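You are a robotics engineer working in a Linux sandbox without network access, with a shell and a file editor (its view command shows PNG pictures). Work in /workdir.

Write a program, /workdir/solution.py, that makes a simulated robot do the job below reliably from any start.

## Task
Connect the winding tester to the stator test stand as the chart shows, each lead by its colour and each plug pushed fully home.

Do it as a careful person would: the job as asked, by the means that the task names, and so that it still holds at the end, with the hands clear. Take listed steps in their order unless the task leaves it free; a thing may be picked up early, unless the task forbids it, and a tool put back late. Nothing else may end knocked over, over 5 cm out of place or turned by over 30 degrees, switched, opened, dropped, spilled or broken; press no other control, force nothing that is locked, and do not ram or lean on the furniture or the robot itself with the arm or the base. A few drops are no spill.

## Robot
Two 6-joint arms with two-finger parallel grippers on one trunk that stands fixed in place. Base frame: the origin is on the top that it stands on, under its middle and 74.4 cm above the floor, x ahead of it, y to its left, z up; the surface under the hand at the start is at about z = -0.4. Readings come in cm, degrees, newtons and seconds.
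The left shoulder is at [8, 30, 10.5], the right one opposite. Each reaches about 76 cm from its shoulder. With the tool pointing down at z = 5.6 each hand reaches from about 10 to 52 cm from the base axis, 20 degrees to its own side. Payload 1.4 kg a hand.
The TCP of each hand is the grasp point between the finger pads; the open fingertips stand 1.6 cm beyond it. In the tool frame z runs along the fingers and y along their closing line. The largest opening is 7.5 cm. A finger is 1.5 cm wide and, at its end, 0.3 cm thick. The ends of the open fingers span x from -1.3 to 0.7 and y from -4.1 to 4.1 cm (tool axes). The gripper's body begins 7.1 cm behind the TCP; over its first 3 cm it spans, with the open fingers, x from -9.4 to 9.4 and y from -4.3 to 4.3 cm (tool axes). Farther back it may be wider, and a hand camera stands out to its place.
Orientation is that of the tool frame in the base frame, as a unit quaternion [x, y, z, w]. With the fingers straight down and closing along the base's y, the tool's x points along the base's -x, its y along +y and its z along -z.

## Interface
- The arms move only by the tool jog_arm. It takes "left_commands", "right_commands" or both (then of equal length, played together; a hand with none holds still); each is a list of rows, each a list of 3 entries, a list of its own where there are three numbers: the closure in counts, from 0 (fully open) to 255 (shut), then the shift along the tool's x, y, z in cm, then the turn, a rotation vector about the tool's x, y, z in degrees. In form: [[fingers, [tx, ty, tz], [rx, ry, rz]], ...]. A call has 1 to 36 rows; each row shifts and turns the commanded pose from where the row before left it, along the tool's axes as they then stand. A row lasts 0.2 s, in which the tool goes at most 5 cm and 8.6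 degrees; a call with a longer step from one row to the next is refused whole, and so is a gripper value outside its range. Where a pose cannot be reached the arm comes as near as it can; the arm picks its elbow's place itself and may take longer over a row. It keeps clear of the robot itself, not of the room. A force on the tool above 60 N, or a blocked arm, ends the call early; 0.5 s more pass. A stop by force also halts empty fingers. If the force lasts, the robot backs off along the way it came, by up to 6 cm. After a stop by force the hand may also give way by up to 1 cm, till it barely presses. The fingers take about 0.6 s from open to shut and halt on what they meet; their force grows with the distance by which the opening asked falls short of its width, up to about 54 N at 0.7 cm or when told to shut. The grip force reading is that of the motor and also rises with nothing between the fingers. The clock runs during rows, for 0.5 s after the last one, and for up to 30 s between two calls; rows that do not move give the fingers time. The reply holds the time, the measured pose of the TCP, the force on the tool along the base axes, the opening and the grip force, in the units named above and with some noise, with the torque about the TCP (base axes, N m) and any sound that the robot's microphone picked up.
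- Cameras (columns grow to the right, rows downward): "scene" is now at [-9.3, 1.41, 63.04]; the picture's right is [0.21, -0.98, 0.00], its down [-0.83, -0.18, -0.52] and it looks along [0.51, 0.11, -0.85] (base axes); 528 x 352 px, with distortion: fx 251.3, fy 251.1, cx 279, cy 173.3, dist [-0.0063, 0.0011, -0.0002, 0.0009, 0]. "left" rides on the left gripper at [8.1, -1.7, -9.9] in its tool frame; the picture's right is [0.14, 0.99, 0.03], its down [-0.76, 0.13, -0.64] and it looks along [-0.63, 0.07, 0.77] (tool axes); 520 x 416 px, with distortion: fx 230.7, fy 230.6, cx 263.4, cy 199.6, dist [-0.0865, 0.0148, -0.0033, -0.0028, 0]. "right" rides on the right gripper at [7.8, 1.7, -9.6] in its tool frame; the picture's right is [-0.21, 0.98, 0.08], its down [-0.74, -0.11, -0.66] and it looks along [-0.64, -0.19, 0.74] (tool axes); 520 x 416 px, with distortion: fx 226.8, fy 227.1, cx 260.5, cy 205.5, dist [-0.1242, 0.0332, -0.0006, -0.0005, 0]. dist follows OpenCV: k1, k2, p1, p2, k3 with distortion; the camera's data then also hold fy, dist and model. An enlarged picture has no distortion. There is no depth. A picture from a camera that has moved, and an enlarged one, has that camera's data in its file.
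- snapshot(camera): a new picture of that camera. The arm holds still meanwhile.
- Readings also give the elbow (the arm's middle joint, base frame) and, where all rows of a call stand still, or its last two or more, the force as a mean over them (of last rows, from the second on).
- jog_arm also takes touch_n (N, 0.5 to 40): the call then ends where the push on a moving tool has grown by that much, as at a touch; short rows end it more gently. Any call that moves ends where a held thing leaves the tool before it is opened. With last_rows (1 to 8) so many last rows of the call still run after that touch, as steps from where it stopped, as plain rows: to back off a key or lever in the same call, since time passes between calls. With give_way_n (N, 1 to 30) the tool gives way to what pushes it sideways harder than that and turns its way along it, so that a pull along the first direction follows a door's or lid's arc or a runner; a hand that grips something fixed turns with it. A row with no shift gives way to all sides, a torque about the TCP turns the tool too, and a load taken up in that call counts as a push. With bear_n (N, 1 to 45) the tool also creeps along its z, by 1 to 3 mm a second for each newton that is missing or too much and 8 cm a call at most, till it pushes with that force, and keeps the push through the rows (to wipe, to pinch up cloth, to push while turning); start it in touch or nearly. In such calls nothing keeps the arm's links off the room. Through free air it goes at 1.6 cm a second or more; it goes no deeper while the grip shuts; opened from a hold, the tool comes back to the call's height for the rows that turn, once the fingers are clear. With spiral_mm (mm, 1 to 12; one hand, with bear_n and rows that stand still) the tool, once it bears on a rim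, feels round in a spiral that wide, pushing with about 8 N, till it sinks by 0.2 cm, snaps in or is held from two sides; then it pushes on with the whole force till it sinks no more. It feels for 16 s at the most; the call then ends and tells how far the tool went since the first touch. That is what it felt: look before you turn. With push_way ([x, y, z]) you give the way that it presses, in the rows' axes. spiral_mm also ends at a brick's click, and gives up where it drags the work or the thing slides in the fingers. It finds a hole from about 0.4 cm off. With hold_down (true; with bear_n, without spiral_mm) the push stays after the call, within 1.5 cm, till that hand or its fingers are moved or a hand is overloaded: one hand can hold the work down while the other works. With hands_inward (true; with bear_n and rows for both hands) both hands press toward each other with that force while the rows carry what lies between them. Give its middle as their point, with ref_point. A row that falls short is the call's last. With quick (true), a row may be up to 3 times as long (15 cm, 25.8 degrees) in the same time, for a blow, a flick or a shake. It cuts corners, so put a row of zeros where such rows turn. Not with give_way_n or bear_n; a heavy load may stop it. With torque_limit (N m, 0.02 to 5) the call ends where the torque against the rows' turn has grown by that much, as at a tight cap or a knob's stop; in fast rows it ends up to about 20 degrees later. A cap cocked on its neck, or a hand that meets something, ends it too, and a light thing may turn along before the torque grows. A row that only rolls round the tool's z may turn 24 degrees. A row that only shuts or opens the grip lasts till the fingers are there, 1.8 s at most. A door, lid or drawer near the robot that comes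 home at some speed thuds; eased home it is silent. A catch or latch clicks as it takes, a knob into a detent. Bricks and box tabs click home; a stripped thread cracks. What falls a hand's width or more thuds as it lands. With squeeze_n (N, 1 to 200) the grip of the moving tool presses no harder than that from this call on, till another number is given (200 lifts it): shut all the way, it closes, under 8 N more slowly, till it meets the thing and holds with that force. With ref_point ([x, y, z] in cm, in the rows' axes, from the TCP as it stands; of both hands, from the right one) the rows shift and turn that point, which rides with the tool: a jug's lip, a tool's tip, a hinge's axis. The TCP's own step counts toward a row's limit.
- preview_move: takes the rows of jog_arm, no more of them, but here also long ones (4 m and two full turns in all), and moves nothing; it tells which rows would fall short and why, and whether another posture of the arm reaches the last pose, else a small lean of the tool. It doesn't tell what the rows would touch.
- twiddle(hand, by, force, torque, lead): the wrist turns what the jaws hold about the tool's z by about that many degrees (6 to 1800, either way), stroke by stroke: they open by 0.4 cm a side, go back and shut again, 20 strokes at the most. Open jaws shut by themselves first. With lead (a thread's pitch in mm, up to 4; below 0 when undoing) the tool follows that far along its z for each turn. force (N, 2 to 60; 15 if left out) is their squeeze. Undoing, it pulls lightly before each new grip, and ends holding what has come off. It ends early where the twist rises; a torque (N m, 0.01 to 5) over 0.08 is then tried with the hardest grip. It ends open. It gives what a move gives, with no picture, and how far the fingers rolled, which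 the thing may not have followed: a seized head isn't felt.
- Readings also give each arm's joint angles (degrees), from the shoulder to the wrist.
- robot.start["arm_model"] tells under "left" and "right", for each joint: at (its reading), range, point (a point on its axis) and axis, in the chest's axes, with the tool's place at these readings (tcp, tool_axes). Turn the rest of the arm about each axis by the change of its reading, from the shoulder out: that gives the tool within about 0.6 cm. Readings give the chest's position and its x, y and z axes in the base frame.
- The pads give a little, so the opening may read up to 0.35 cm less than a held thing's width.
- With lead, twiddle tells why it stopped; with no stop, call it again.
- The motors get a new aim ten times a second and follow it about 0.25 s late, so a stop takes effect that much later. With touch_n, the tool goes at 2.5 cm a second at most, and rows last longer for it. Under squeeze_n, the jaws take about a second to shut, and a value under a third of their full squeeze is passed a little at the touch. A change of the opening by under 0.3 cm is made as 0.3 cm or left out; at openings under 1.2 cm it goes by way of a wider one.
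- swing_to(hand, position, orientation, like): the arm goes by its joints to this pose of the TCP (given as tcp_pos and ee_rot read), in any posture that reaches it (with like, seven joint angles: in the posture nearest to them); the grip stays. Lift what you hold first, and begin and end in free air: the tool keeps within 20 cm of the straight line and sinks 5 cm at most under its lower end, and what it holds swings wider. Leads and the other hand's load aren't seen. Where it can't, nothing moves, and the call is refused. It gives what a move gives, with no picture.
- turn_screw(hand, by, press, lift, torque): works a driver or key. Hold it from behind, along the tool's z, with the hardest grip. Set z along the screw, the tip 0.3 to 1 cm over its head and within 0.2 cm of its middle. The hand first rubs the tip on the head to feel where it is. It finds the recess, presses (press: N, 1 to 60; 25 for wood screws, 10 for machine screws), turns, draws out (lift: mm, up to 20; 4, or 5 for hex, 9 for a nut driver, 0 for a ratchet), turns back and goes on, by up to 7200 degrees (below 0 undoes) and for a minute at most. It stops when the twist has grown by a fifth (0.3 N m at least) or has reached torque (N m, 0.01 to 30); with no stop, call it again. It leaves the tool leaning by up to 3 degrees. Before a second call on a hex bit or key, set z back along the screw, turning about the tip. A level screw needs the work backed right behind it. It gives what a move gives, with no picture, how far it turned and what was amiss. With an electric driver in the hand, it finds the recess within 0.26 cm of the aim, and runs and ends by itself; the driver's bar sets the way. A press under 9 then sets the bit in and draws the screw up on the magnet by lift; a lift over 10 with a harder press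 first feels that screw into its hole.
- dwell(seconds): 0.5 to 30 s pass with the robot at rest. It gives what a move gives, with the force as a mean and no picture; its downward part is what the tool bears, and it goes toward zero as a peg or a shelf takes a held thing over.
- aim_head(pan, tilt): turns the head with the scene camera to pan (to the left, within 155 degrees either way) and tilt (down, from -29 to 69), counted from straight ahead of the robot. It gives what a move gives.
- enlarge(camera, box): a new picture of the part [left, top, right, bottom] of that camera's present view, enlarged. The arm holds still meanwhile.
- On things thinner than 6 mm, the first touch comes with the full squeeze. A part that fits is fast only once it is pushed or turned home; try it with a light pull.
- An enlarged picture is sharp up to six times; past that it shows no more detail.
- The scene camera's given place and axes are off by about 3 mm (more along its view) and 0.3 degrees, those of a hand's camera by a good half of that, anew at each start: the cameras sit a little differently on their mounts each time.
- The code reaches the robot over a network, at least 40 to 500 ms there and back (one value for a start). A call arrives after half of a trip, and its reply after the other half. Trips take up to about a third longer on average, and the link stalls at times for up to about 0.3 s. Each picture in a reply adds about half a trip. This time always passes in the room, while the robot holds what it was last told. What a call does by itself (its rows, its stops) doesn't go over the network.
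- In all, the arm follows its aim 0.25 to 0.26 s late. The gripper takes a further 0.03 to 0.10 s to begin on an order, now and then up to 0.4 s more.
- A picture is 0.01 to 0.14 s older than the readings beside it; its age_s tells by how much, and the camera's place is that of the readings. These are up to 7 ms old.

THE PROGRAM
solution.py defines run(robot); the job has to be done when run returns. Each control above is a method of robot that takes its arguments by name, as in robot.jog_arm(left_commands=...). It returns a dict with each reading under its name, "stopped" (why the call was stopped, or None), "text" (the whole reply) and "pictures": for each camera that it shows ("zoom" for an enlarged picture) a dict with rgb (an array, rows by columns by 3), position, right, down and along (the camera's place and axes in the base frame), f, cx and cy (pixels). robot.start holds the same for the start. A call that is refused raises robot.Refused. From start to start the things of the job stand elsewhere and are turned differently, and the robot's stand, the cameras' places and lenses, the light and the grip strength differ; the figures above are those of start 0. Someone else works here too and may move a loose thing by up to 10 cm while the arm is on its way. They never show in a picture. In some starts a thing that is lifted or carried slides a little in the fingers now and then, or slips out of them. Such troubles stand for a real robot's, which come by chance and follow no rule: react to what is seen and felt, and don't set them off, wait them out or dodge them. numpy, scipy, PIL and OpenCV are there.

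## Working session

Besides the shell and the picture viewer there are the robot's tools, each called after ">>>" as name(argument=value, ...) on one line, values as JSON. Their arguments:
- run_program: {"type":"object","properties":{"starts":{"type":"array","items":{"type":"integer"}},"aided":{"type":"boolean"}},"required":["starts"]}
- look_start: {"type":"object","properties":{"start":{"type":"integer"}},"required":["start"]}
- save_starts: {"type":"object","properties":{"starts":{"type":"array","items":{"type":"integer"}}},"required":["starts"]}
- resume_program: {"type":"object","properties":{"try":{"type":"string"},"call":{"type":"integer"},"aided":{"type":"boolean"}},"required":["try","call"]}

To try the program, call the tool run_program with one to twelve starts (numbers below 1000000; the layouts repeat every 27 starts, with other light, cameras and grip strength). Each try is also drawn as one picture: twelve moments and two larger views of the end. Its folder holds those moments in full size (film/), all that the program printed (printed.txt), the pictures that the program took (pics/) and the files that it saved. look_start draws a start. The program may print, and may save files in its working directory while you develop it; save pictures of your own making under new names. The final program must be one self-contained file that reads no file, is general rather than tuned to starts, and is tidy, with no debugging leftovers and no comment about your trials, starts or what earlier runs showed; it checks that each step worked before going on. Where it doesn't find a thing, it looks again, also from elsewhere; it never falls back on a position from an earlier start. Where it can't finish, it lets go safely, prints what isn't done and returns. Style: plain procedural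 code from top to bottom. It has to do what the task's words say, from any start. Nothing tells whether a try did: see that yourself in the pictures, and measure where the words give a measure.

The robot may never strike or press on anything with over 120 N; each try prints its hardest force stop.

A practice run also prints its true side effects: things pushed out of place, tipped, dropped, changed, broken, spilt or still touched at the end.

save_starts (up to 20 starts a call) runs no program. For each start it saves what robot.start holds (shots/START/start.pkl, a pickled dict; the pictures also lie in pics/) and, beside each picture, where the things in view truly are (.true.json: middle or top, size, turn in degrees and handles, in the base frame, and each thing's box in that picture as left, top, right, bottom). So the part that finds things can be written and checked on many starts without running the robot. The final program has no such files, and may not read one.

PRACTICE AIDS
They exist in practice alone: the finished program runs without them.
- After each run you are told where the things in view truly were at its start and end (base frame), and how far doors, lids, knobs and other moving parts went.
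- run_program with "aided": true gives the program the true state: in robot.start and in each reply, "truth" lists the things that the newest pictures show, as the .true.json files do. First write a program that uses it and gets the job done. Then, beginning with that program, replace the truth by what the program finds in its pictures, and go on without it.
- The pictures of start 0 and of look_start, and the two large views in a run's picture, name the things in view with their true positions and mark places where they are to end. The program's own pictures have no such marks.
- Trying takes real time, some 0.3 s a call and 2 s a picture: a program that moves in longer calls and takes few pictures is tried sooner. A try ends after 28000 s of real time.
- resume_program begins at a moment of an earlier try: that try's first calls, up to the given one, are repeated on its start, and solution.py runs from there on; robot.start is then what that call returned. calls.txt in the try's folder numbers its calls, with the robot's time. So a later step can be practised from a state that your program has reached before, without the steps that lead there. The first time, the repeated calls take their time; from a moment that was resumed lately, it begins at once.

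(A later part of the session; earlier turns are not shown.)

```bash
cd /workdir && cat parts/80_freeing.py
```

```text
# ---------------------------------------------------------------- leads that are caught

def silhouette(cell, device):
    """The part of the map that a device covers, as the head camera sees it."""
    eye = cell["lenses"]["scene"]["pose"][0]
    covered = np.zeros(cell["maps"]["black"].shape, np.uint8)
    for pose, low, high in device_boxes(device):
        rays = place(pose, list(itertools.product(*zip(low, high)))) - eye
        corners = map_pixels(eye + rays * (lying_height(cell) - eye[2]) / rays[:, 2:])
        cv2.fillConvexPoly(covered, cv2.convexHull(corners.round().astype(np.int32)), 1)
    return covered > 0


def pinned_lead(cell):
    """The colour of a lead that runs in under a device and comes out elsewhere, and that device; or None."""
    devices = list(cell["devices"].values())
    distances = [ndimage.distance_transform_edt(~silhouette(cell, device)) / MAP_RES for device in devices]
    for colour, (device, away) in itertools.product(sorted(COLOURS, key="black".__eq__), zip(devices, distances)):
        before = place(invert(device["pose"]), map_points(0))[..., 0] < 0.9 * DEVICE_DEPTH
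        shown = lead_patches(cell, colour) & before & (np.min(distances, axis=0) > 0.3)
        pieces, _ = ndimage.label(ndimage.binary_dilation(shown, iterations=6))
        ends = [piece for piece in np.unique(pieces[shown & (away < 1.5)]) if away[pieces == piece].max() > 3.5]
        holding = {pieces[tuple(map_pixels(pose[0])[::-1].astype(int))] for _, pose in likely_plugs(cell, colour)[:2]}
        if len(ends) > 1 and len(holding) > 1:
            return colour, device
    return None


def tip_back(cell, hand, device):
    """Leans shut fingers on the top of a device's panel till it gives, which takes the weight off its front."""
    arm, ahead = cell[hand], device["pose"][1][:, 0]
    height = PANEL_HEIGHT[device["kind"]] - 1.3
    point = place(device["pose"], (height - SOCKET_HEIGHT) * device["scale"] * UP)
    nose = FINGER_CORNER - [FINGER_SLOPE[1][0], 0, 0]
    outward = heading(point - arm["model"]["points"][0])
    axes = hand_axes(heading(ahead) + np.clip(outward - heading(ahead), -20, 20), 52)
    tool = point - axes @ nose, axes
    arm["opening"] = 0.0
    if not (travel(cell, hand, shifted(tool, 1.5 * UP - 3 * ahead))
            and glide(cell, hand, shifted(tool, -ahead), 1.0, within=0.15)):
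        return False
    force, given = 2.0, 0.0
    for _ in range(14):
        joints = solve(arm["fitted"], [shifted(tool, (given + 0.2) * ahead)])[0][0]
        load = strain(arm, joints, nose, force * ahead) + leads(arm, np.sign(inward_rates(arm, joints, device["pose"])))
        if not drive(cell, hand, [joints + load], 0.5, rest=1):
            return False
        before, given = given, (place(tool_pose(cell, hand), nose) - point) @ ahead
        p = sight_panel(cell, hand, device); note("TIP", force, place(tool_pose(cell, hand), nose) - point, p and gap(device["pose"], p))  #DBG
        if given > 0.21 * height:
            break
        force = min(force + 2 * (given - before < 0.35), 22)
    return True


def pull_free(cell, colour, device):
    """Draws a lead out from under the front of a device, while the other hand tips the device back."""
    plugs = sorted(loose_plugs(cell, colour, 2), key=lambda plug: -place(invert(device["pose"]), plug[0])[0])
    for plug, far_plug in zip(plugs, plugs[::-1]):
        local = place(invert(device["pose"]), plug[0])
        option = choose_grip(cell, HANDS[int(local[1] < 0)], colour, plug)
        if not option:
            continue
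        _, hand, grip = option
        note("== FREE", colour, hand)  #DBG
        if take(cell, hand, colour, plug, grip):
            positions, axes, cost = free_spots(cell, colour, plug)
            short = np.linalg.norm(plug[0] - far_plug[0]) + 3 - np.linalg.norm(positions - far_plug[0], axis=1)
            behind = place(invert(device["pose"]), positions)[:, 0] + 13
            spots = positions, axes, cost + 0.5 * np.maximum(short, 0) + np.maximum(behind, 0)
            spot = choose_spot(cell, hand, spots, hand, [grip], 0)
            if spot and tip_back(cell, OTHER[hand], device):
                cell[hand]["most_lag"] = PULLING_LAG
                out = device["pose"][1] @ [min(-5 - local[0], 0), np.sign(local[1]), 1.5]
                if glide(cell, hand, shifted(tool_pose(cell, hand), out)):
                    set_down(cell, hand, spot)
                cell[hand]["most_lag"] = SNAG_LAG
                relax(cell, hand)
                snapshot(cell, "scene")  #DBG
            let_go(cell, hand)
            relax(cell, OTHER[hand], 0.4)
            glide(cell, OTHER[hand], shifted(tool_pose(cell, OTHER[hand]), -5 * device["pose"][1][:, 0]), 0.5)
        let_go(cell, hand)
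        return


def tug_lead(cell, colour):
    """Takes a lead by its cable, near a loose end, and draws that end toward the middle of the bench."""
    shown = lead_patches(cell, colour)
    covered = ndimage.binary_opening(shown, np.ones((9, 9)))
    for device in cell["devices"].values():
        covered |= silhouette(cell, device)
    points = map_points(lying_height(cell))[shown & ~ndimage.binary_dilation(covered, iterations=40)][::8]
    poses = [(point, turn([0, 0, heading(np.linalg.svd(points[apart < 1.5] - point)[2][0]) + flip]))
             for point, apart in zip(points[::3], cdist(points[::3], points)) for flip in (0, 180)]
    if not poses:
        return
    points, middle = np.array([pose[0] for pose in poses]), np.array([*BENCH_MIDDLE, lying_height(cell)])
    ends = [pose[0] for _, pose in likely_plugs(cell, colour)[:1]]
    merits = 2 * np.minimum(sample(room_on_bench(cell, colour), map_pixels(points)), 2.0)
    merits += 0.15 * (-cdist(points, ends)[:, 0] if ends else cdist(points, [middle])[:, 0])
    for device in cell["devices"].values():
        if colour in device["plugged"]:
            merits -= np.maximum(20 - cdist(points, [socket_pose(device, colour, device["pose"])[0]])[:, 0], 0)
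    tools = [chain(pose, grip_pose(cell, hand_axes(0, 0), 0.0, -0.2)) for pose in poses]
    merits = [merits - 3 * times_tried(cell, hand, tools) + 10 * (ease(cell, hand, tools) > 0.6) for hand in HANDS]
    side, best = np.unravel_index(np.argmax(merits), np.shape(merits))
    hand, tool = HANDS[side], tools[best]
    note("== TUG", colour, hand, tool[0].round())  #DBG
    cell[hand]["tried"].append(tool)
    cell[hand]["opening"] = PICK_OPENING + 0.6
    if travel(cell, hand, raised(tool, HOVER)) and glide(cell, hand, tool, 0.7, within=0.2):
        if 0.1 < set_fingers(cell, hand, 0.0) < 0.7 and glide(cell, hand, raised(tool, 3.0)):
            way = middle - points[best]
            path, room = solve(cell[hand]["fitted"], [shifted(tool, 3 * UP + step * unit(way)) for step in (3, 6, 9)])
            carry(cell, hand, path[room > 0], 1.5)
            glide(cell, hand, shifted(tool_pose(cell, hand), -2 * UP))
        note("!! tugged", cell["reply"][hand + "_width"])  #DBG
    let_go(cell, hand)
```

```bash
cd /workdir && cat parts/60_handling.py
```

```text
# ---------------------------------------------------------------- picking up and laying down
# A grip is the tool's pose in the frame of a plug that lies on the bench.

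def grip_pose(cell, axes, along, above):
    """The grip whose fingertips lie that far along the plug, and that far above the bench."""
    tips = np.array([FINGER_CORNER + [-x, side * (PICK_OPENING / 2 + 0.3), 0]
                     for x in (0, FINGER_SLOPE[1][0]) for side in (-1, 1)]) @ axes.T
    middle = tips.mean(0)
    return np.array([along - middle[0], -middle[1], above - PLUG_HALF[2] * cell["scale"] - tips[:, 2].min()]), axes


def plugging_grip(cell):
    """Leaning back so far that the gripper stays behind the plug's front."""
    return grip_pose(cell, hand_axes(0, PLUGGING_TILT), 0.0, 0.22)


def ease(cell, hand, tools):
    """For each pose of the tool, from 0 to 1, how easily the hand gets there; below 0 if it doesn't."""
    joints, room = solve(cell[hand]["fitted"], tools)
    return np.minimum(np.minimum((room - 3) / 12, (clearance(cell, hand, joints, PICK_OPENING) - 0.3) / 1.5), 1)


def times_tried(cell, hand, tools):
    """For each pose of the tool, how often the hand has gone there for a plug since the last one went home."""
    return np.array([sum(np.linalg.norm(tool[0] - tried[0]) < 3 and np.trace(tool[1].T @ tried[1]) > 2.88
                         for tried in cell[hand]["tried"]) for tool in tools])


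def meets_body(cell, hand, tool):
    """Whether the robot would stop the hand short of this pose, to keep it off its own body."""
    arm = cell[hand]
    rows = rows_through(arm, solve(arm["fitted"], [raised(tool, HOVER), shifted(tool, [-0.5, 0, -0.3])])[0])
    text = cell["robot"].preview_move(**{f"{hand}_commands": rows})["text"]
    if "every" not in text: note("preview", text)  #DBG
    return bool(re.search(r"row 2: [^;)]*body", text))


def ready_to_plug(cell, hand, colour, plug):
    """Whether the hand can take the plug with the plugging grip where it lies."""
    tool = chain(plug, plugging_grip(cell))
    around = place(plug, list(itertools.product(np.arange(-2, 2.1, 0.5), np.arange(-1.5, 1.6, 0.5), [0])))
    room = sample(room_on_bench(cell, colour), map_pixels(around)).min()
    note("ready?", ease(cell, hand, [tool, shifted(tool, HOVER * UP)]), room)  #DBG
    return (room > 0.4 and ease(cell, hand, [tool, shifted(tool, HOVER * UP)]).min() > 0.2
            and not times_tried(cell, hand, [tool])[0] and not meets_body(cell, hand, tool))


def choose_grip(cell, wanted, colour, plug):
    """Merit, hand and grip of the best way to pick a plug up, the wanted hand first; None if there's none."""
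    styles = np.array(list(itertools.product((0, 180), (-28, -14, 0, 14, 28, 42), (-24, -12, 0, 12, 24),
                                             (-0.8, 0, 0.8))))
    grips = [grip_pose(cell, hand_axes(flip, tilt, lean), along, max(0.45 - abs(lean) / 45, 0.05))
             for flip, tilt, lean, along in styles]
    tools = [chain(plug, grip) for grip in grips]
    fingers = np.array(list(itertools.product((-0.4, 0, 0.4), (-1.5, -1.1, 0, 1.1, 1.5), [0])))
    spots = place(plug, fingers + np.outer(styles[:, 3], [1, 0, 0])[:, None])
    room = sample(room_on_bench(cell, colour), map_pixels(spots))
    merits = 2 * np.minimum(room, 0.4).mean(1) - np.abs(styles - [0, 8, 0, 0]) @ [0.008, 0.012, 0.04, 0.15]
    options = []
    for hand in HANDS:
        easy = np.minimum(ease(cell, hand, tools), ease(cell, hand, [raised(tool, HOVER) for tool in tools]))
        options += [(merit + each - 1.5 * (hand != wanted), hand, grip)
                    for merit, each, grip in zip(merits - times_tried(cell, hand, tools), easy, grips) if each > 0]
    while options:
        merit, hand, grip = max(options, key=lambda option: option[0])
        note("grip", merit, hand, styles[[g is grip for g in grips]])  #DBG
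        if not meets_body(cell, hand, chain(plug, grip)):
            return merit, hand, grip
        options = [option for option in options if option[1] != hand or np.trace(option[2][1].T @ grip[1]) < 2.95]
    return None


def raised(tool, height):
    """The tool drawn up from a plug, without brushing it sideways."""
    across = tool[1][:, 1]
    return shifted(tool, height * unit(UP - across[2] * across))


def free_spots(cell, colour, plug):
    """Poses for laying a plug down, as positions and axes, and how awkward each is."""
    grid = np.array(list(itertools.product(np.arange(18, 42, 2), np.arange(-42, 43, 2), np.arange(-90, 91, 15))))
    positions, axes = np.c_[grid[:, :2], np.full(len(grid), plug[0][2])], turn(np.outer(grid[:, 2], UP))
    around = np.array(list(itertools.product(np.arange(-3, 3.1), (-1.2, 0, 1.2), [0])))
    around = positions[:, None] + around @ axes.transpose(0, 2, 1)
    free = np.minimum(sample(room_on_bench(cell, colour), map_pixels(around)), room_at(cell, around) - 2).min(1)
    tail_shifts = positions - 8 * axes[:, :, 0] - place(plug, [-8, 0, 0])
    cost = (2 * np.maximum(2 - free, 0) ** 2 + 0.008 * np.abs(wrap(grid[:, 2] - heading(plug[1][:, 0])))
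            + 0.08 * np.linalg.norm(tail_shifts, axis=1) + 0.1 * np.maximum(tail_shifts @ plug[1][:, 0], 0))
    for device in cell["devices"].values():
        for other in device["plugged"]:
            anchor = place(socket_pose(device, other, device["pose"]), [-6, 0, 0])
            cost += np.maximum(8 - np.linalg.norm(positions - anchor, axis=1), 0)
            if other == colour:
                span = np.linalg.norm(positions - 4 * axes[:, :, 0] - anchor, axis=1)
                cost += np.maximum(span - 0.82 * CABLE_LENGTH * cell["scale"], 0) ** 2
    return positions, axes, cost


def choose_spot(cell, hand, spots, taker, grips, spring):
    """The least awkward spot where this hand can lay its plug and the taker can use one of the grips, or None.

    The cable may turn the plug by spring degrees once it is let go."""
    positions, axes, cost = spots
    for part in np.array_split(np.argsort(cost)[:np.sum(cost < cost.min() + 9)], 8):
        poses = list(zip(positions[part], axes[part]))
        if not poses:
            break
        laying = [ease(cell, hand, [shifted(chain(pose, invert(cell[hand]["held"])), rise * UP) for pose in poses])
                  for rise in (0, HOVER)]
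        taking = [[ease(cell, taker, [chain(nudge(pose, [0, 0, 0, 0, 0, yaw]), grip) for pose in poses])
                   for yaw in {0, spring}] for grip in grips]
        easy = (np.minimum(np.min(laying, axis=0) + 0.25, np.max(taking, axis=0).min(0))
                - times_tried(cell, taker, [chain(pose, grips[0]) for pose in poses]))
        if easy.max() > 0.4:
            best = np.where(easy > 0.4, cost[part] - easy, np.inf).argmin()
            note("spot", poses[best][0], heading(poses[best][1][:, 0]), cost[part][best], easy[best])  #DBG
            return poses[best]
    note("!! NO SPOT")  #DBG
    return None


def sight_plug(cell, hand, colour, guess, search):
    """The pose of a lying plug in the hand camera's picture, or None. The plug may be rolled onto its edge."""
    view = close_up(cell, hand, guess[0], 6 + 3 * search)
    doubt = [0.4 + search / 2, 0.4 + search / 2, 0.3, 12, 3, 3 + 5 * search]
    found, best = None, 0.4
    for roll, yaw in ((0, 0), (30, 0), (-30, 0), (0, 15), (0, -15)):
        pose, quality = fit_plug(cell, view, colour, guess, doubt, search, (roll, 0, yaw * search / 2))
        note("sight", colour, search, roll, yaw, "off", chain(invert(guess), pose)[0], turn_vector(guess[1].T @ pose[1]), quality)  #DBG
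        merit = quality - 0.3 * max(abs(pose[0][2] - guess[0][2]) - 0.4, 0) - 0.05 * bool(roll or yaw)
        if merit > best:
            found, best = upright(pose), merit
        if best > 0.75:
            break
    STAT["merit"] = best  #DBG
    return found


def holds_plug(cell, hand):
    """Whether the fingers stand as wide as one plug."""
    return -0.3 < cell["reply"][f"{hand}_width"] - 2 * PLUG_HALF[1] * cell["scale"] < 0.15


def grasp(cell, hand, colour, guess, grip):
    """From close by, brings the fingers round a plug and shuts them. Tells where it lies, or None if they missed it."""
    arm = cell[hand]
    plug = sight_plug(cell, hand, colour, guess, 0.8) or guess
    tools = [chain(plug, grip), chain((plug[0], guess[1]), grip)]
    if not glide(cell, hand, tools[int(solve(arm["fitted"], tools)[1][0] < 3)], 0.7, within=0.12):
        return None
    plug = sight_plug(cell, hand, colour, plug, 0.5) or plug
    note("rel", chain(invert(plug), tool_pose(cell, hand))[0] - grip[0], cell["reply"][hand + "_contact_force"])  #DBG
    position, axes = chain(invert(tool_pose(cell, hand)), plug)
    set_fingers(cell, hand, 0.0)
    if not holds_plug(cell, hand):
        note("TAKE FAILED", cell["reply"][hand + "_width"])  #DBG
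        snapshot(cell, hand)  #DBG
        return None
    ahead, left = unit(axes[:, 0] * [1, 0, 1]), np.array([0, np.sign(axes[1, 1]), 0])
    arm["held"] = position * [1, 0, 1], np.array([ahead, left, np.cross(ahead, left)]).T
    return plug


def take(cell, hand, colour, plug, grip):
    """Goes to a plug and grips it. Tells where it lies, or None if it isn't in the hand."""
    arm = cell[hand]
    arm["tried"].append(chain(plug, grip))
    arm["opening"] = PICK_OPENING + 1.0
    if not travel(cell, hand, raised(chain(plug, grip), HOVER)):
        return None
    plug = sight_plug(cell, hand, colour, plug, 2.0)
    if not plug or not glide(cell, hand, raised(chain(plug, grip), 2.4), within=0.15):
        note("TAKE FAILED", "unseen")  #DBG
        return None
    arm["opening"] = PICK_OPENING
    return grasp(cell, hand, colour, plug, grip)


def slip_out(cell, hand, colour, plug):
    """Draws a gripped plug lengthwise from under any cable that lies across it."""
    along = np.arange(-4.0, 3.6, 0.2)
    crossed = along[sample(room_on_bench(cell, colour), map_pixels(place(plug, np.outer(along, [1, 0, 0])))) < 0.3]
    if len(crossed):
        tool = tool_pose(cell, hand)
        fingers = place(invert(plug), place(tool, FINGER_CORNER * UP))[0]
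        way = crossed[crossed > fingers].min() - 5.5 if crossed.max() > fingers else crossed.max() + 6.0
        note("!! slip", round(way, 1))  #DBG
        goal = shifted(tool, plug[1] @ [way, 0, 0.3])
        if ease(cell, hand, [goal])[0] > 0:
            glide(cell, hand, goal)


def lift(cell, hand, height=HOVER):
    return glide(cell, hand, raised(tool_pose(cell, hand), height)) and holds_plug(cell, hand)


def set_down(cell, hand, spot):
    """Carries the plug to a spot on the bench and keeps hold of it."""
    goal = chain(spot, invert(cell[hand]["held"]))
    return (travel(cell, hand, shifted(goal, HOVER * UP), 2.5) and glide(cell, hand, goal, 1.0)
            and holds_plug(cell, hand))


def regrip(cell, hand, colour):
    """Changes to the plugging grip while the plug lies between the loosened fingers, where its cable can't turn it."""
    arm = cell[hand]
    plug = level(chain(tool_pose(cell, hand), arm["held"]))
    set_fingers(cell, hand, 2 * PLUG_HALF[1] * cell["scale"] + 0.4)
    arm["held"] = None
    arm["tried"].append(chain(plug, plugging_grip(cell)))
    return (glide(cell, hand, chain(plug, grip_pose(cell, hand_axes(0, PLUGGING_TILT - 14), 0.0, 0.4)), 1.2)
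            and grasp(cell, hand, colour, plug, plugging_grip(cell)))


def let_go(cell, hand):
    """Lays whatever the hand holds on the bench below it, opens the fingers and draws them up."""
    arm = cell[hand]
    if arm["held"] and cell["reply"][f"{hand}_width"] > 0.5:
        plug = chain(tool_pose(cell, hand), arm["held"])
        backs = np.outer(np.arange(12), [-1, 0, 0])
        below = plug[0] * [1, 1, 0] + (lying_height(cell) + 0.3) * UP + backs
        best = np.minimum(room_at(cell, below), 7).argmax()
        glide(cell, hand, shifted(tool_pose(cell, hand), backs[best]))
        glide(cell, hand, shifted(tool_pose(cell, hand), (below[best] - plug[0]) * UP), 1.0)
    if arm["opening"] < PICK_OPENING:
        set_fingers(cell, hand, PICK_OPENING)
    arm["held"] = None
    if tool_pose(cell, hand)[0][2] < cell["table"] + HOVER:
        glide(cell, hand, raised(tool_pose(cell, hand), HOVER))
```

```bash
cd /workdir && cat parts/70_plugging.py
```

```text
# ---------------------------------------------------------------- plugging in
# A tip is the place of the pin's end, counted from the socket's mouth in the panel's axes.

def pin_end(cell):
    return np.array([(PLUG_HALF[0] + PIN_LENGTH) * cell["scale"], 0.0, 0.0])


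def tool_for(cell, hand, mouth, tip):
    """The tool's pose that holds the plug square to the panel with its pin's end at tip."""
    return chain(chain(mouth, (tip - pin_end(cell), np.eye(3))), invert(cell[hand]["held"]))


def joints_for(cell, hand, mouth, tip):
    return solve(cell[hand]["fitted"], [tool_for(cell, hand, mouth, tip)])[0][0]


def sight_socket(cell, hand, device, colour):
    """The pose of the socket's mouth and the held plug's tip, as the hand's camera sees them."""
    panel = sight_panel(cell, hand, device)
    if not panel:
        return None, None
    mouth = socket_pose(device, colour, panel)
    return mouth, place(chain(invert(mouth), chain(tool_pose(cell, hand), cell[hand]["held"])), pin_end(cell))


def socket_pose(device, colour, panel):
    return chain(panel, (socket_places(device)[device["sockets"][colour]], np.eye(3)))


def measure_held(cell, hand, colour):
    """Measures where the plug sits in the fingers. False if it doesn't sit as it was taken."""
    arm, tool = cell[hand], tool_pose(cell, hand)
    guess = chain(tool, arm["held"])
    view = close_up(cell, hand, guess[0], 5)
    pose, quality = fit_plug(cell, view, colour, guess, [0.4, 0.3, 0.3, 0.3, 0.05, 0.05], 0.6)
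    note("held", colour, chain(invert(guess), pose)[0], quality, chain(invert(pose), tool)[0] - plugging_grip(cell)[0])  #DBG
    if quality < 0.2 or not holds_plug(cell, hand):
        return False
    pitched = fit_pitch(cell, view, pose, 4.0)
    arm["held"] = chain(invert(tool), pitched or pose)
    return bool(pitched or colour == "black") and abs(invert(arm["held"])[0][0] - plugging_grip(cell)[0][0]) < 0.8


def inward_rates(arm, joints, mouth):
    """How many degrees each joint turns for a cm that the plug goes in."""
    return np.linalg.solve(forward(arm["fitted"], joints)[2][0], np.r_[mouth[1][:, 0], 0, 0, 0])


def run_up(cell, hand, mouth, tip, ways):
    """Backs off and brings the pin's end to tip, each joint turning the way it will turn going in."""
    arm, goal = cell[hand], joints_for(cell, hand, mouth, tip)
    back = goal - ways * np.maximum(0.6 * np.abs(inward_rates(arm, goal, mouth)), 0.7)
    path = [read_joints(cell, hand) + leads(arm, -ways), back + leads(arm, -ways), back + leads(arm, ways)]
    return drive(cell, hand, path + list(np.linspace(back, goal, 4)[1:] + leads(arm, ways)), 1.5, rest=1)


def shove(cell, hand, mouth, tip, force, down):
    """Pushes the plug on with this force and wiggles it, so that the pin doesn't bind.

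    Bearing down on it as well keeps the device from sliding on the bench."""
    arm, tip = cell[hand], tip + [0.15, 0, 0]
    pivot = chain(mouth, (tip - [max(tip[0] / 2, 0.2), 0, 0], np.eye(3)))
    tool = chain(invert(pivot), tool_for(cell, hand, mouth, tip))
    path, _ = solve(arm["fitted"], [chain(nudge(pivot, [0, 0, 0, 0, pitch, yaw]), tool) for pitch, yaw in WIGGLE])
    load = strain(arm, path[0], invert(tool)[0], mouth[1] @ [force, 0, -down])
    return drive(cell, hand, path + load + leads(arm, np.sign(inward_rates(arm, path[0], mouth))), 0.6, rest=1)


def find_hole(cell, hand, device, colour, mouth):
    """Feeds the pin into the socket, drawing back after each miss. A pin that is in creeps on, but not down."""
    arm = cell[hand]
    ways = np.sign(inward_rates(arm, joints_for(cell, hand, mouth, np.zeros(3)), mouth))
    trim, across = np.zeros(3), np.array([0, 1, 1])
    for aside, up in HOLE_SEARCH:
        wanted = np.array([-0.85, aside, up + 0.1])
        for _ in range(4):
            if not run_up(cell, hand, mouth, wanted + trim, ways):
                return False
            mouth, tip = sight_socket(cell, hand, device, colour)
            if not mouth:
                return False
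            note("line", tip - wanted)  #DBG
            trim -= (0.9 if np.linalg.norm(tip - wanted) > 0.35 else 0.55) * (tip - wanted)
            if np.linalg.norm((tip - wanted) * across) < 0.14:
                break
        drive(cell, hand, [joints_for(cell, hand, mouth, wanted + trim + [1.3, 0, 0]) + leads(arm, ways)], 0.25, rest=1)
        for force, down in ((2.5, 0.0), (4.0, 4.0), (0, 0)):
            depth = tip[0]
            mouth, tip = sight_socket(cell, hand, device, colour)
            if not mouth:
                return False
            note("FED", colour, device["kind"], "wanted", wanted, "tip", tip, "next", force, down)  #DBG
            astray = np.linalg.norm((tip - wanted) * across)
            if astray > 0.35:
                break
            if tip[0] > 0.25 or not force and astray < 0.2 and tip[0] > np.clip(depth + 0.02, -0.15, 0.1):
                return True
            if force and not shove(cell, hand, mouth, tip, force, down):
                return False
        trim -= 0.3 * np.clip(tip - wanted, -0.3, 0.3) * across
    return False


def choose_hold(cell, hand, device, colour, working):
    """Merit and pose for this hand's shut fingers on the device's top, beside the other arm's working joints."""
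    arm, side = cell[hand], SIDE[hand]
    across = socket_places(device)[device["sockets"][colour], 1] / device["scale"]
    tops = {"stand": [(9, 0, STATOR_HEIGHT)],
            "tester": [(x, share * across, PANEL_HEIGHT["tester"]) for x in (7, 10) for share in (0, 0.9)]}[device["kind"]]
    tops = place(device["pose"], (np.array(tops) - SOCKET_HEIGHT * UP) * device["scale"])
    outward = heading(tops[0] - arm["model"]["points"][0])
    tools = [(top - axes @ FINGER_CORNER, axes) for top in tops for axes in (
        hand_axes(outward - side * yaw, tilt) @ turn([0, 0, spin])
        for yaw, tilt, spin in itertools.product(range(-10, 61, 10), range(20, 81, 6), (-60, -30, 0, 30, 60)))]
    joints, room = solve(arm["fitted"], tools + [shifted(tool, 3 * UP) for tool in tools])
    centres, radii = arm_cloud(arm, joints[:len(tools)], 0.0)
    apart = cloud_gap((centres, radii), arm_cloud(cell[OTHER[hand]], working, 2 * PLUG_HALF[1]))
    tips = np.array([tool[0] for tool in tools])
    clear = (room_at(cell, centres) - radii + 9 * (np.linalg.norm(centres - tips[:, None], axis=-1) < 4)).min(1)
    merits = (np.min([apart / 3.5, (room.reshape(2, -1).min(0) - 5) / 15, clear / 1.2], axis=0).clip(max=1)
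              - 0.4 * np.array([tool[1][2, 2] for tool in tools]))
    note("hold", hand, merits.max(), "apart", apart[merits.argmax()], "clear", clear[merits.argmax()], joints[merits.argmax()].round())  #DBG
    return merits.max(), tools[merits.argmax()]


def plugging_hand(cell, device, colour):
    """The hand that is to plug this lead in, so that the other can hold the device."""
    mouth = socket_pose(device, colour, device["pose"])
    tools = [chain(chain(mouth, ([-back, 0, 0], np.eye(3))), plugging_grip(cell)) for back in (6, 1.5, -3)]
    merits = {}
    for hand in HANDS:
        joints, room = solve(cell[hand]["fitted"], tools)
        merits[hand] = (min(choose_hold(cell, OTHER[hand], device, colour, joints[1])[0], room.min() / 12, 1)
                        - np.linalg.norm(mouth[0] - cell[hand]["model"]["points"][0]) / 100)
    note("hands", colour, device["kind"], merits)  #DBG
    return max(HANDS, key=merits.get)


def relax(cell, hand, pace=2.0):
    return drive(cell, hand, [read_joints(cell, hand) + leads(cell[hand], 0)], pace, rest=1)


def push(cell, hand, device, colour, forces, bearing):
    """Pushes ever harder, bearing down with a share of the force, and tells how that ends.

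    The plug snaps "home", or is "stuck", or its pin skids "beside" the hole, or it has "slipped" in the fingers,
    or the device "slides"."""
    snaps, state = cell["snaps"], "slipped"
    mouth, first = sight_socket(cell, hand, device, colour)
    tip = first
    for before, force in zip((0, *forces), forces):
        down = max(min(bearing * force, 16 * bearing), 1.3 * (force - 20))
        was = mouth, tip
        if not mouth or not shove(cell, hand, mouth, tip, force, down):
            break
        mouth, tip = sight_socket(cell, hand, device, colour)
        if not mouth:
            break
        note("PUSH", colour, device["kind"], force, tip, gap(was[0], mouth)[[0, 1, 5]], turn_vector(mouth[1].T @ chain(tool_pose(cell, hand), cell[hand]["held"])[1]).round(1))  #DBG
        if cell["snaps"] > snaps:
            note("SNAP", colour, device["kind"], force)  #DBG
            shove(cell, hand, mouth, tip, 0.75 * force, down)
            break
        if np.linalg.norm((tip - first)[1:]) > 0.3 or tip[0] > PIN_LENGTH + 0.4:
            state = "beside" if was[1][0] < 0.6 else "slipped"
            note("!!", state, force)  #DBG
            break
        if chain(invert(was[0]), mouth)[0][0] > 0.2 + 0.04 * (force - before):
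            note("!! slid", force, round(chain(invert(was[0]), mouth)[0][0], 1))  #DBG
            device["slides_at"], state = min(device["slides_at"], max(force, 8)), "slides"
            break
    else:
        state = "stuck"
    relax(cell, hand)
    return "home" if cell["snaps"] > snaps else state


def press_home(cell, hand, device, colour):
    """Like push, up to the full force. If the device gives way, the other hand holds it down."""
    alone = [force for force in PUSHES if force < min(device["slides_at"] - 1, 29)]
    state = push(cell, hand, device, colour, alone, 0.8)
    if state not in ("stuck", "slides"):
        return state
    other, forces = OTHER[hand], [force for force in PUSHES if force > min(device["slides_at"] - 7, 13)]
    merit, hold = choose_hold(cell, other, device, colour, read_joints(cell, hand))
    cell[other]["opening"] = 0.0
    if merit < 0.3 or not travel(cell, other, shifted(hold, 3 * UP)):
        note("!! no hold", merit)  #DBG
        state = push(cell, hand, device, colour, forces, 1.3)
    else:
        if glide(cell, other, shifted(hold, -0.9 * UP), 0.7):
            joints = read_joints(cell, other)
            load = strain(cell[other], joints, FINGER_CORNER, device["pose"][1] @ [-2, 0, -22])
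            note("touch", tool_pose(cell, other)[0] - hold[0], hold[0], load)  #DBG
            if drive(cell, other, [joints + leads(cell[other], 0) + load], 1.0, rest=1):
                note("press", tool_pose(cell, other)[0] - hold[0], cell["reply"][other + "_contact_force"])  #DBG
                state = push(cell, hand, device, colour, forces, 0.6)
            note("after", tool_pose(cell, other)[0] - hold[0])  #DBG
            relax(cell, other)
        glide(cell, other, shifted(tool_pose(cell, other), 3 * UP))
    park(cell, other)
    return state


def leave_socket(cell, hand, device):
    relax(cell, hand)
    set_fingers(cell, hand, PICK_OPENING)
    cell[hand]["held"] = None
    glide(cell, hand, shifted(tool_pose(cell, hand), device["pose"][1] @ [-2.5, 0, 4.5]))


def plug_in(cell, hand, device, colour):
    """Takes the held plug to its socket and pushes it in. False if it isn't home."""
    before = shifted(tool_for(cell, hand, socket_pose(device, colour, device["pose"]), np.array([-2.0, 0, 0])), 2.5 * UP)
    if not travel(cell, hand, before, 2.5) or not measure_held(cell, hand, colour):
        note("!! not held")  #DBG
        return False
    mouth, _ = sight_socket(cell, hand, device, colour)
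    snaps, state = cell["snaps"], "beside"
    found = (mouth and glide(cell, hand, tool_for(cell, hand, mouth, np.array([-1.3, 0, 0])), 1.0)
             and find_hole(cell, hand, device, colour, mouth))
    if cell["snaps"] > snaps:
        state = "home"
    elif found:
        state = press_home(cell, hand, device, colour)
    if state == "beside":
        relax(cell, hand)
        glide(cell, hand, shifted(tool_pose(cell, hand), -1.5 * device["pose"][1][:, 0]))
        glide(cell, hand, before)
        return False
    device["plugged"][colour] = state == "home"
    note("PLUGGED", colour, device["kind"], device["plugged"][colour])  #DBG
    leave_socket(cell, hand, device)
    return device["plugged"][colour]


def press_again(cell, hand, device, colour):
    """Takes a new grip on a plug that stands out of its socket and pushes it in. False if it isn't home."""
    arm = cell[hand]
    plug = np.array([1.0, 0, 0]) - pin_end(cell), np.eye(3)
    grip = chain(plug, plugging_grip(cell))
    arm["opening"] = PICK_OPENING
    note("== AGAIN", colour, device["kind"])  #DBG
    if not travel(cell, hand, chain(socket_pose(device, colour, device["pose"]), shifted(grip, [-2.5, 0, 4.5]))):
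        return False
    for shift in ([-0.5, 0, 2.0], [0, 0, 0]):
        panel = sight_panel(cell, hand, device)
        if not panel or not glide(cell, hand, chain(socket_pose(device, colour, panel), shifted(grip, shift)), 1.0, 0.12):
            break
    else:
        set_fingers(cell, hand, 0.0)
        panel = sight_panel(cell, hand, device)
        if panel and holds_plug(cell, hand):
            arm["held"] = chain(invert(tool_pose(cell, hand)), chain(socket_pose(device, colour, panel), plug))
            device["plugged"][colour] = press_home(cell, hand, device, colour) in ("home", "stuck")
    note("PLUGGED", colour, device["kind"], device["plugged"][colour])  #DBG
    leave_socket(cell, hand, device)
    return device["plugged"][colour]
```

```bash
cd /workdir && cat parts/50_looking.py; cat dev/build.py; cat dev/x0.py
```

```text
# ---------------------------------------------------------------- looking

def snapshot(cell, camera):
    view = as_view(cell["robot"].snapshot(camera=camera)["pictures"][camera])
    view["id"] = STAT["pics"]  #DBG
    if camera in HANDS:
        view["pose"] = chain(tool_pose(cell, camera), cell[camera]["mount"])
    cell["lenses"][camera] = view
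    return view


def turn_head(cell, pan, tilt):
    cell["robot"].aim_head(pan=pan, tilt=tilt)
    snapshot(cell, "scene")


def close_up(cell, camera, point, span):
    """An enlarged picture that shows span cm from side to side round a point."""
    lens = cell["lenses"][camera]
    if camera in HANDS:
        lens = {**lens, "pose": chain(tool_pose(cell, camera), cell[camera]["mount"])}
    size = np.array(lens["image"].shape[1::-1])
    depth = max((point - lens["pose"][0]) @ lens["pose"][1][:, 2], 1.0)
    box = np.ceil(size * np.clip(span * lens["f"][0] / depth / size[0], 1 / 6, 0.9))
    corner = np.clip(project(lens, point) - box / 2, 0, size - box).round()
    reply = cell["robot"].enlarge(camera=camera, box=np.r_[corner, corner + box].astype(int).tolist())
    view = as_view(reply["pictures"]["zoom"])
    view["id"] = STAT["pics"]  #DBG
    return {**view, "pose": lens["pose"]}


def scan_bench(cell):
    """Enlarged pictures of the head camera that together show the whole work place."""
    return [close_up(cell, "scene", np.array([x, y, cell["table"]]), 52) for x in (43, 19) for y in (32, 0, -32)]


def survey_devices(cell):
    """Finds both devices in the head camera's pictures. False if one is missing."""
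    found = {}
    for pose in 2 * HEAD_POSES:
        turn_head(cell, *pose)
        for kind, device in find_socket_rows(cell, scan_bench(cell)).items():
            if measure_panel(cell, device, close_up(cell, "scene", device["pose"][0] + UP, 31)):
                found[kind] = device
        if len(found) == len(PANEL_HEIGHT):
            cell.update(devices=found, scale=np.mean([device["scale"] for device in found.values()]))
            return True
    return False


def follow_device(cell, device):
    """Finds a device again, also if it has been moved. Gives a close view in its panel's frame, or None."""
    for shift in sorted(itertools.product((0, -5, 5, -10, 10), repeat=2), key=np.linalg.norm):
        guess = shifted(device["pose"], [*shift, 0])
        view = close_up(cell, "scene", guess[0] + UP, 31)
        camera = locate_camera({**device, "pose": guess}, view, 2.0)
        if camera:
            sockets = socket_places(device)
            seen = project({**view, "pose": camera}, sockets)

            def misfit(spot):
                return (project(view, place(panel_pose(cell, *spot, device["scale"]), sockets)) - seen).ravel()

            spot = least_squares(misfit, [*guess[0][:2], heading(guess[1][:, 0])]).x
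            note("follow", device["kind"], shift, spot, STAT)  #DBG
            device["pose"] = panel_pose(cell, *spot, device["scale"])
            return {**view, "pose": chain(invert(device["pose"]), view["pose"])}
    note("follow FAILED", device["kind"])  #DBG
    return None


def behind_something(cell, point):
    """Whether the head camera sees a device or the robot on its way to this point."""
    eye = cell["lenses"]["scene"]["pose"][0]
    return room_at(cell, point + np.outer(np.linspace(0, 0.25, 30), eye - point)).min() < -0.2


def map_leads(cell):
    """Maps where each colour shows on the bench."""
    image, seen = table_map(scan_bench(cell), lying_height(cell))
    cell["maps"] = {colour: likeness(blur(image, 1.0), colour) * seen for colour in COLOURS}
    keep_map(image)  #DBG


def lead_patches(cell, colour):
    """Where a lead shows on the map. Small dark patches, and those that hug another lead, are shadows."""
    if colour != "black":
        return cell["maps"][colour] > 0.5
    beside = ndimage.binary_dilation(np.any([lead_patches(cell, name) for name in TINTS], axis=0), iterations=2)
    patches, _ = ndimage.label(ndimage.binary_opening((cell["maps"]["black"] > 0.8) & ~beside, np.ones((2, 2))))
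    return (patches > 0) & (np.bincount(patches.ravel())[patches] > 1.5 * MAP_RES ** 2)


def room_on_bench(cell, colour):
    """A map of how far it is to the nearest lead of another colour."""
    own = ndimage.binary_dilation(lead_patches(cell, colour), iterations=2)
    others = np.any([lead_patches(cell, name) for name in COLOURS if name != colour], axis=0)
    return ndimage.distance_transform_edt(own | ~others).astype(np.float32) / MAP_RES


def likely_plugs(cell, colour):
    return [(score, pose) for score, pose in plug_candidates(cell["maps"][colour], lying_height(cell))
            if not behind_something(cell, pose[0])]


def loose_plugs(cell, colour, count):
    """Poses of up to count plugs of a colour that lie on the bench."""
    found = []
    for score, guess in likely_plugs(cell, colour)[:6]:
        if sum(merit > 1.7 for merit, _ in found) == count:
            break
        view = close_up(cell, "scene", guess[0], 20)
        pose, quality = fit_plug(cell, view, colour, guess, [0.5, 0.5, 0.02, 3, 3, 10], 0.6)
        note("candidate", colour, pose[0], heading(pose[1][:, 0]), score, quality)  #DBG
        found.append((score + quality, level(pose)))
    return [pose for merit, pose in sorted(found, key=lambda each: -each[0])[:count] if merit > 1.3]


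def seek_plugs(cell, colour, count):
    """Like loose_plugs, but turns the head and looks again till a plug shows."""
    plugs = loose_plugs(cell, colour, count)
    if plugs:
        return plugs
    for pose in HEAD_POSES[::-1]:
        note("!! seek", colour)  #DBG
        turn_head(cell, *pose)
        map_leads(cell)
        plugs = loose_plugs(cell, colour, count)
        if plugs:
            turn_head(cell, *HEAD_POSES[0])
            break
    return plugs


def sight_panel(cell, hand, device):
    """The panel's pose as this hand's camera sees it, or None."""
    view = snapshot(cell, hand)
    camera = locate_camera(device, view, 1.0)
    if not camera: note("NO PANEL", STAT)  #DBG
    return camera and chain(view["pose"], invert(camera))


def calibrate(cell, hand):
    """Shows the panels to the hand's camera from several sides, to learn where the hand truly is."""
    arm = cell[hand]
    arm["opening"] = FULL_OPENING
    far, near = sorted(cell["devices"].values(), key=lambda device: SIDE[hand] * device["pose"][0][1])
    for device, back, aside, up, yaw, tilt in ((near, 11, 0, 9, 0, 20), (near, 10, 6, 5, -25, 25), (near, 7, 0, 4, 0, 38),
                                               (near, 10, -6, 5, 25, 25), (far, 9, 5, 6, -25, 38)):
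        pose = np.array([-back, SIDE[hand] * aside, up]), hand_axes(SIDE[hand] * yaw, tilt)
        if travel(cell, hand, chain(device["pose"], pose)):
            camera = locate_camera(device, snapshot(cell, hand), 1.5 if arm["sightings"] else 5.0)
            note("sighting", hand, camera is not None, STAT)  #DBG
            if camera:
                add_sighting(cell, hand, chain(device["pose"], camera))
    return len(arm["sightings"]) > 1


import sys,glob
# build.py [final | dev] [file.py ...] ["python line" ...]
args=sys.argv[1:]
s=''.join(open(f).read() for f in sorted(glob.glob('/workdir/parts/*.py')))
if 'final' in args: s=''.join(l for l in s.splitlines(True) if not l.rstrip().endswith('#DBG')).rstrip()+'\n'
else:
    s+=''.join(open(f).read() for f in args if f.endswith('.py'))
    s+=open('/workdir/dev/prelude.py').read()
    s+=''.join(a+'\n' for a in args if '=' in a)
compile(s,'solution.py','exec'); open('/workdir/solution.py','w').write(s); print(args,len(s.splitlines()),'lines')
def setup(robot):
    cell={'robot':robot,'reply':robot.start,'table':-0.55,'devices':{},'lenses':{c:as_view(p) for c,p in robot.start['pictures'].items()}}
    for h in HANDS: cell[h]=new_arm(robot.start,h)
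    for h in HANDS: park(cell,h)
    robot.aim_head(pan=0,tilt=55); snapshot(cell,'scene')
    views=scan_bench(cell); survey_devices(cell,views)
    return cell
def xfind(cell,colour):
    views=scan_bench(cell); z=cell['table']+PLUG_HALF[2]*cell['scale']
    im,seen=table_map(views,z); out=[]
    for sc,pose in plug_candidates(likeness(blur(im,1),colour)*seen,z)[:4]:
        v=max(views,key=lambda v:resample(v,pose[0][None,None])[1].item())
        p,q=fit_plug(cell,v,colour,pose,[.5,.5,.02,3,3,10],.5)
        if q>.6: out.append(p)
    return out
def grip_pose(cell,flip,tilt,along,up):
    axes=hand_axes(flip,tilt)
    return np.array([along,0,up-PLUG_HALF[2]*cell['scale']])-axes@FINGER_CORNER,axes
def level(p): return p[0],turn([0,0,heading(p[1][:,0])])
def xtake(cell,h,colour,plug,grip):
    arm=cell[h]; arm['opening']=4.0
    note('travel',travel(cell,h,shifted(chain(level(plug),grip),5*UP)))
    plug,q=fit_plug(cell,close_up(cell,h,plug[0],11),colour,level(plug),[1,1,1,2,2,5],2.0); note('hover',plug[0],turn_vector(plug[1]),q)
    glide(cell,h,shifted(chain(level(plug),grip),1.8*UP),within=.15)
    plug,q=fit_plug(cell,close_up(cell,h,plug[0],8),colour,level(plug),[.4,.4,.4,2,2,3],.8); note('low',plug[0],turn_vector(plug[1]),q)
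    arm['opening']=2.8
    glide(cell,h,chain(level(plug),grip),.7,within=.06)
    rel=chain(invert(tool_pose(cell,h)),level(plug)); note('rel',rel[0],invert(grip)[0],cell['reply'][h+'_contact_force'])
    fit_plug(cell,close_up(cell,h,plug[0],6),colour,level(plug),[.4,.4,.4,2,2,3],.8)
    note('width',set_fingers(cell,h,0)); arm['held']=rel[0]*[1,0,1],turn([0,turn_vector(grip[1]@rel[1])[1],0])@grip[1].T
    glide(cell,h,shifted(tool_pose(cell,h),5*UP))
    return xheld(cell,h,colour)
def xheld(cell,h,colour):
    arm=cell[h]; tool=tool_pose(cell,h); g=chain(tool,arm['held'])
    p,q=fit_plug(cell,close_up(cell,h,g[0],5),colour,g,[.4,.3,.3,.3,.05,.05],.6)
    arm['held']=chain(invert(tool),p); note('held',arm['held'][0],turn_vector(hand_axes(0,40)@arm['held'][1]),q)

import pickle
def xsave(cell,name,**k):
    note('SAVE',name); pickle.dump(({k:v for k,v in cell.items() if k!='robot'},k),open(name+'.pkl','wb'))
def xload(robot,path):
    cell,k=pickle.load(open(path,'rb')); cell['robot']=robot; return cell,k
def xforce(arm,q,f,at):
    p,R,J=forward(arm['fitted'],q)
    return (np.degrees(J[0,:3].T@f)/100+J[0,3:].T@np.cross(R[0]@at,f)/100)/STIFFNESS
```

```bash
cd /workdir && cp -r parts /tmp/parts_024 && cat dev/ed.py && cat dev/prelude.py && grep -n "flat" parts/55_chart.py && cat dev/sum.py && cat /tmp/old_pull.py
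```

```text
def sub(path,old,new,count=1):
    p='/workdir/parts/'+path; s=open(p).read()
    assert s.count(old)>=1,(path,old)
    assert count!=1 or s.count(old)==1,(path,old,s.count(old))
    open(p,'w').write(s.replace(old,new))
def func(path,name,new):
    import re
    p='/workdir/parts/'+path; s=open(p).read()
    i=s.index(f'def {name}('); m=re.search(r'\n\n\n(?=def |# ---|$)',s[i:]); j=i+m.end()
    open(p,'w').write(s[:i]+(new.strip('\n')+'\n\n\n' if new else '')+s[j:])


import pickle as _pk, time as _tm, traceback as _tb
np.set_printoptions(precision=2,suppress=True,linewidth=250)
STAT={'calls':0,'pics':0}; _KEPT=[]; _ST={'t':0.0,'truth':{}}
def _fmt(a): return f'{a:.2f}' if isinstance(a,(float,np.floating)) else str(a)
def note(*a):
    _ST['f'].write(f"[{STAT['calls']} {_ST['t']:.0f}s] "+' '.join(_fmt(x) for x in a)+'\n'); _ST['f'].flush()
def _slim(x):
    if isinstance(x,dict): return {k:_slim(v) for k,v in x.items() if k!='image'}
    return x
def keep(kind,**k): _KEPT.append(dict(_slim(k),kind=kind,call=STAT['calls']))
class _Proxy:
    def __init__(s,r): s._r=r; s.start=r.start; s.Refused=r.Refused
    def __getattr__(s,n):
        def f(**k):
            STAT['calls']+=1
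            o=getattr(s._r,n)(**k); _ST['t']=o.get('time_s',_ST['t'])
            STAT['pics']+=bool(o.get('pictures'))
            T=o.get('truth')
            if T and o.get('pictures'): _ST['truth']=T['things'] if isinstance(T,dict) else T
            return o
        return f

_run=run
def run(robot):
    _ST['f']=open('log.txt','w'); t=_tm.time()
    try: _run(_Proxy(robot))
    except Exception: note(_tb.format_exc()); print(_tb.format_exc()[-600:])
    note('END real',_tm.time()-t,'cpu',_tm.process_time())
    _pk.dump(_KEPT,open('kept.pkl','wb'))
MAXR=[99]
def checkpoint(cell):
    STAT['round']=STAT.get('round',0)+1
    note('#### ROUND',STAT['round'],{k:d['plugged'] for k,d in cell['devices'].items()})
    _pk.dump({k:v for k,v in cell.items() if k not in('robot','maps')},open(f"cell_{STAT['calls']}.pkl",'wb'))
    return STAT['round']>MAXR[0]
def keep_map(image): cv2.imwrite(f"map_{STAT['calls']:04d}.jpg",image[...,::-1].astype(np.uint8))
def amend(**k): _KEPT[-1].update(k)
ONLY=[]; FIRST=[]
46:    flat = np.array([[[200 + 55 * side, 15 + 30 * row] for side in (-1, 1)] for row in range(len(ends))])
47:    warp = cv2.findHomography(ends.reshape(-1, 2), flat.reshape(-1, 2).astype(float))[0]
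50:    STAT["flat"] = -np.concatenate(rows)  #DBG
import sys,glob,re
for d in sorted(glob.glob(f'/workdir/runs/{sys.argv[1]}_start*'),key=lambda d:int(d.split('start')[1])):
    if sys.argv[2:] and d.split('start')[1] not in sys.argv[2:]: continue
    o=[]; nl=nf=0; last=None; dev={}; n=0
    for l in open(d+'/log.txt'):
        m=re.match(r'\[(\d+) (\d+)s\] (.*)',l)
        if not m:
            if 'Error' in l or 'Refused' in l: o.append(l.strip()[:120])
            continue
        c,t,x=m.groups(); w=re.sub(r'[][(),]|array',' ',x).split()
        if not w: continue
        if w[0]=='==': o.append(f"| {c} "+(f"{w[2][:3]}>{w[3][0]} {w[4][0]}{w[5][0]}{w[6][:2]}" if w[1]=='PLUG' else ' '.join(w[1:]))); nl=nf=0; last=None
        elif w[0]=='line': nl+=1
        elif w[0]=='FED': nf+=w[-1]=='0.00'
        elif w[0]=='PUSH': last=w
        elif w[0]=='touch': o.append(f"hold@{last[3]}" if last else 'hold')
        elif w[0]=='SNAP': o.append(f"s{w[3]}")
        elif w[0]=='PLUGGED': n+=w[3]=='True'; o.append((f"f{nf}" if nf>2 else '')+(f" FALSE last@{last and last[3]}({last and last[4]})" if w[3]=='False' else ''))
        elif w[0]=='SETBACK': o.append(f'SETB'+(f'(l{nl}f{nf})' if nl else ''))
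        elif w[0]=='TAKE': o.append(f'TF{w[2]}@{c}')
        elif w[0]=='follow' and w[1]!='FAILED': dev.setdefault(w[1][0],[]).append([float(v) for v in w[4:7]])
        elif w[0]=='SAYS' and 'snap' not in x and 'so far' not in x: o.append(f"<{c}:"+(re.sub(r'SAYS |.*\(row \d+: (the arm would )?|stopped in row \d+ \(\w+ hand\):|the force on the tool passed its','',x)[:36])+'>')
        elif w[0] in('NO','!!') or 'FAILED' in x: o.append(f'<{c}:'+re.sub(r'\.? +',' ',x[3:])[:40]+'>' if w[0]=='!!' else f'<{c}:{x[:14]}>')
        elif w[0]=='END': o.append(f'END {c} {t}s')
    mv=' '.join(f"{k}:{v[-1][0]-v[0][0]:.1f},{v[-1][1]-v[0][1]:.1f},{v[-1][2]-v[0][2]:.0f}" for k,v in dev.items())
    print('##',d.split('start')[1],f'[{n}/10 {mv}]',' '.join(filter(None,o)))
def pinned_lead(cell):
    """Colour and plugs of a lead that runs under a device, and that device; None if there's none."""
    for colour, device in itertools.product(COLOURS, cell["devices"].values()):
        def runs_under(plugs):
            return len(plugs) == 2 and box_distance(
                device_boxes(device)[0], np.linspace(plugs[0][0], plugs[1][0], 200) + 3 * UP).min() < 0

        if runs_under([pose for _, pose in likely_plugs(cell, colour)[:2]]):
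            plugs = loose_plugs(cell, colour, 2)
            if runs_under(plugs):
                return colour, plugs, device
    return None


def pull_free(cell, colour, plugs, device):
    """Peels a lead out from under the front of a device, by the plug that lies farthest back."""
    for plug in sorted(plugs, key=lambda plug: -place(invert(device["pose"]), plug[0])[0]):
        option = choose_grip(cell, HANDS[int(plug[0][1] < 0)], colour, plug)
        if not option:
            continue
        _, hand, grip = option
        note("== FREE", colour, hand)  #DBG
        local = place(invert(device["pose"]), plug[0])
        if take(cell, hand, colour, plug, grip):
            corner = place(device["pose"], [0, -np.sign(local[1]) * DEVICE_WIDTH / 2, local[2]])
            positions, axes, cost = free_spots(cell, colour, plug)
            short = np.linalg.norm(plug[0] - corner) + 4 - np.linalg.norm(positions - corner, axis=1)
            ahead = place(invert(device["pose"]), positions)[:, 0] + 15
            spots = positions, axes, cost + np.maximum(short, 0) + np.maximum(ahead, 0)
            spot = choose_spot(cell, hand, spots, hand, [grip], 0)
            cell[hand]["most_lag"] = PULLING_LAG
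            out = device["pose"][1] @ [min(-6 - local[0], 0), np.sign(local[1]), 1.8]
            if spot and glide(cell, hand, shifted(tool_pose(cell, hand), out)):
                set_down(cell, hand, spot)
            cell[hand]["most_lag"] = SNAG_LAG
            relax(cell, hand)
        let_go(cell, hand)
        return
```

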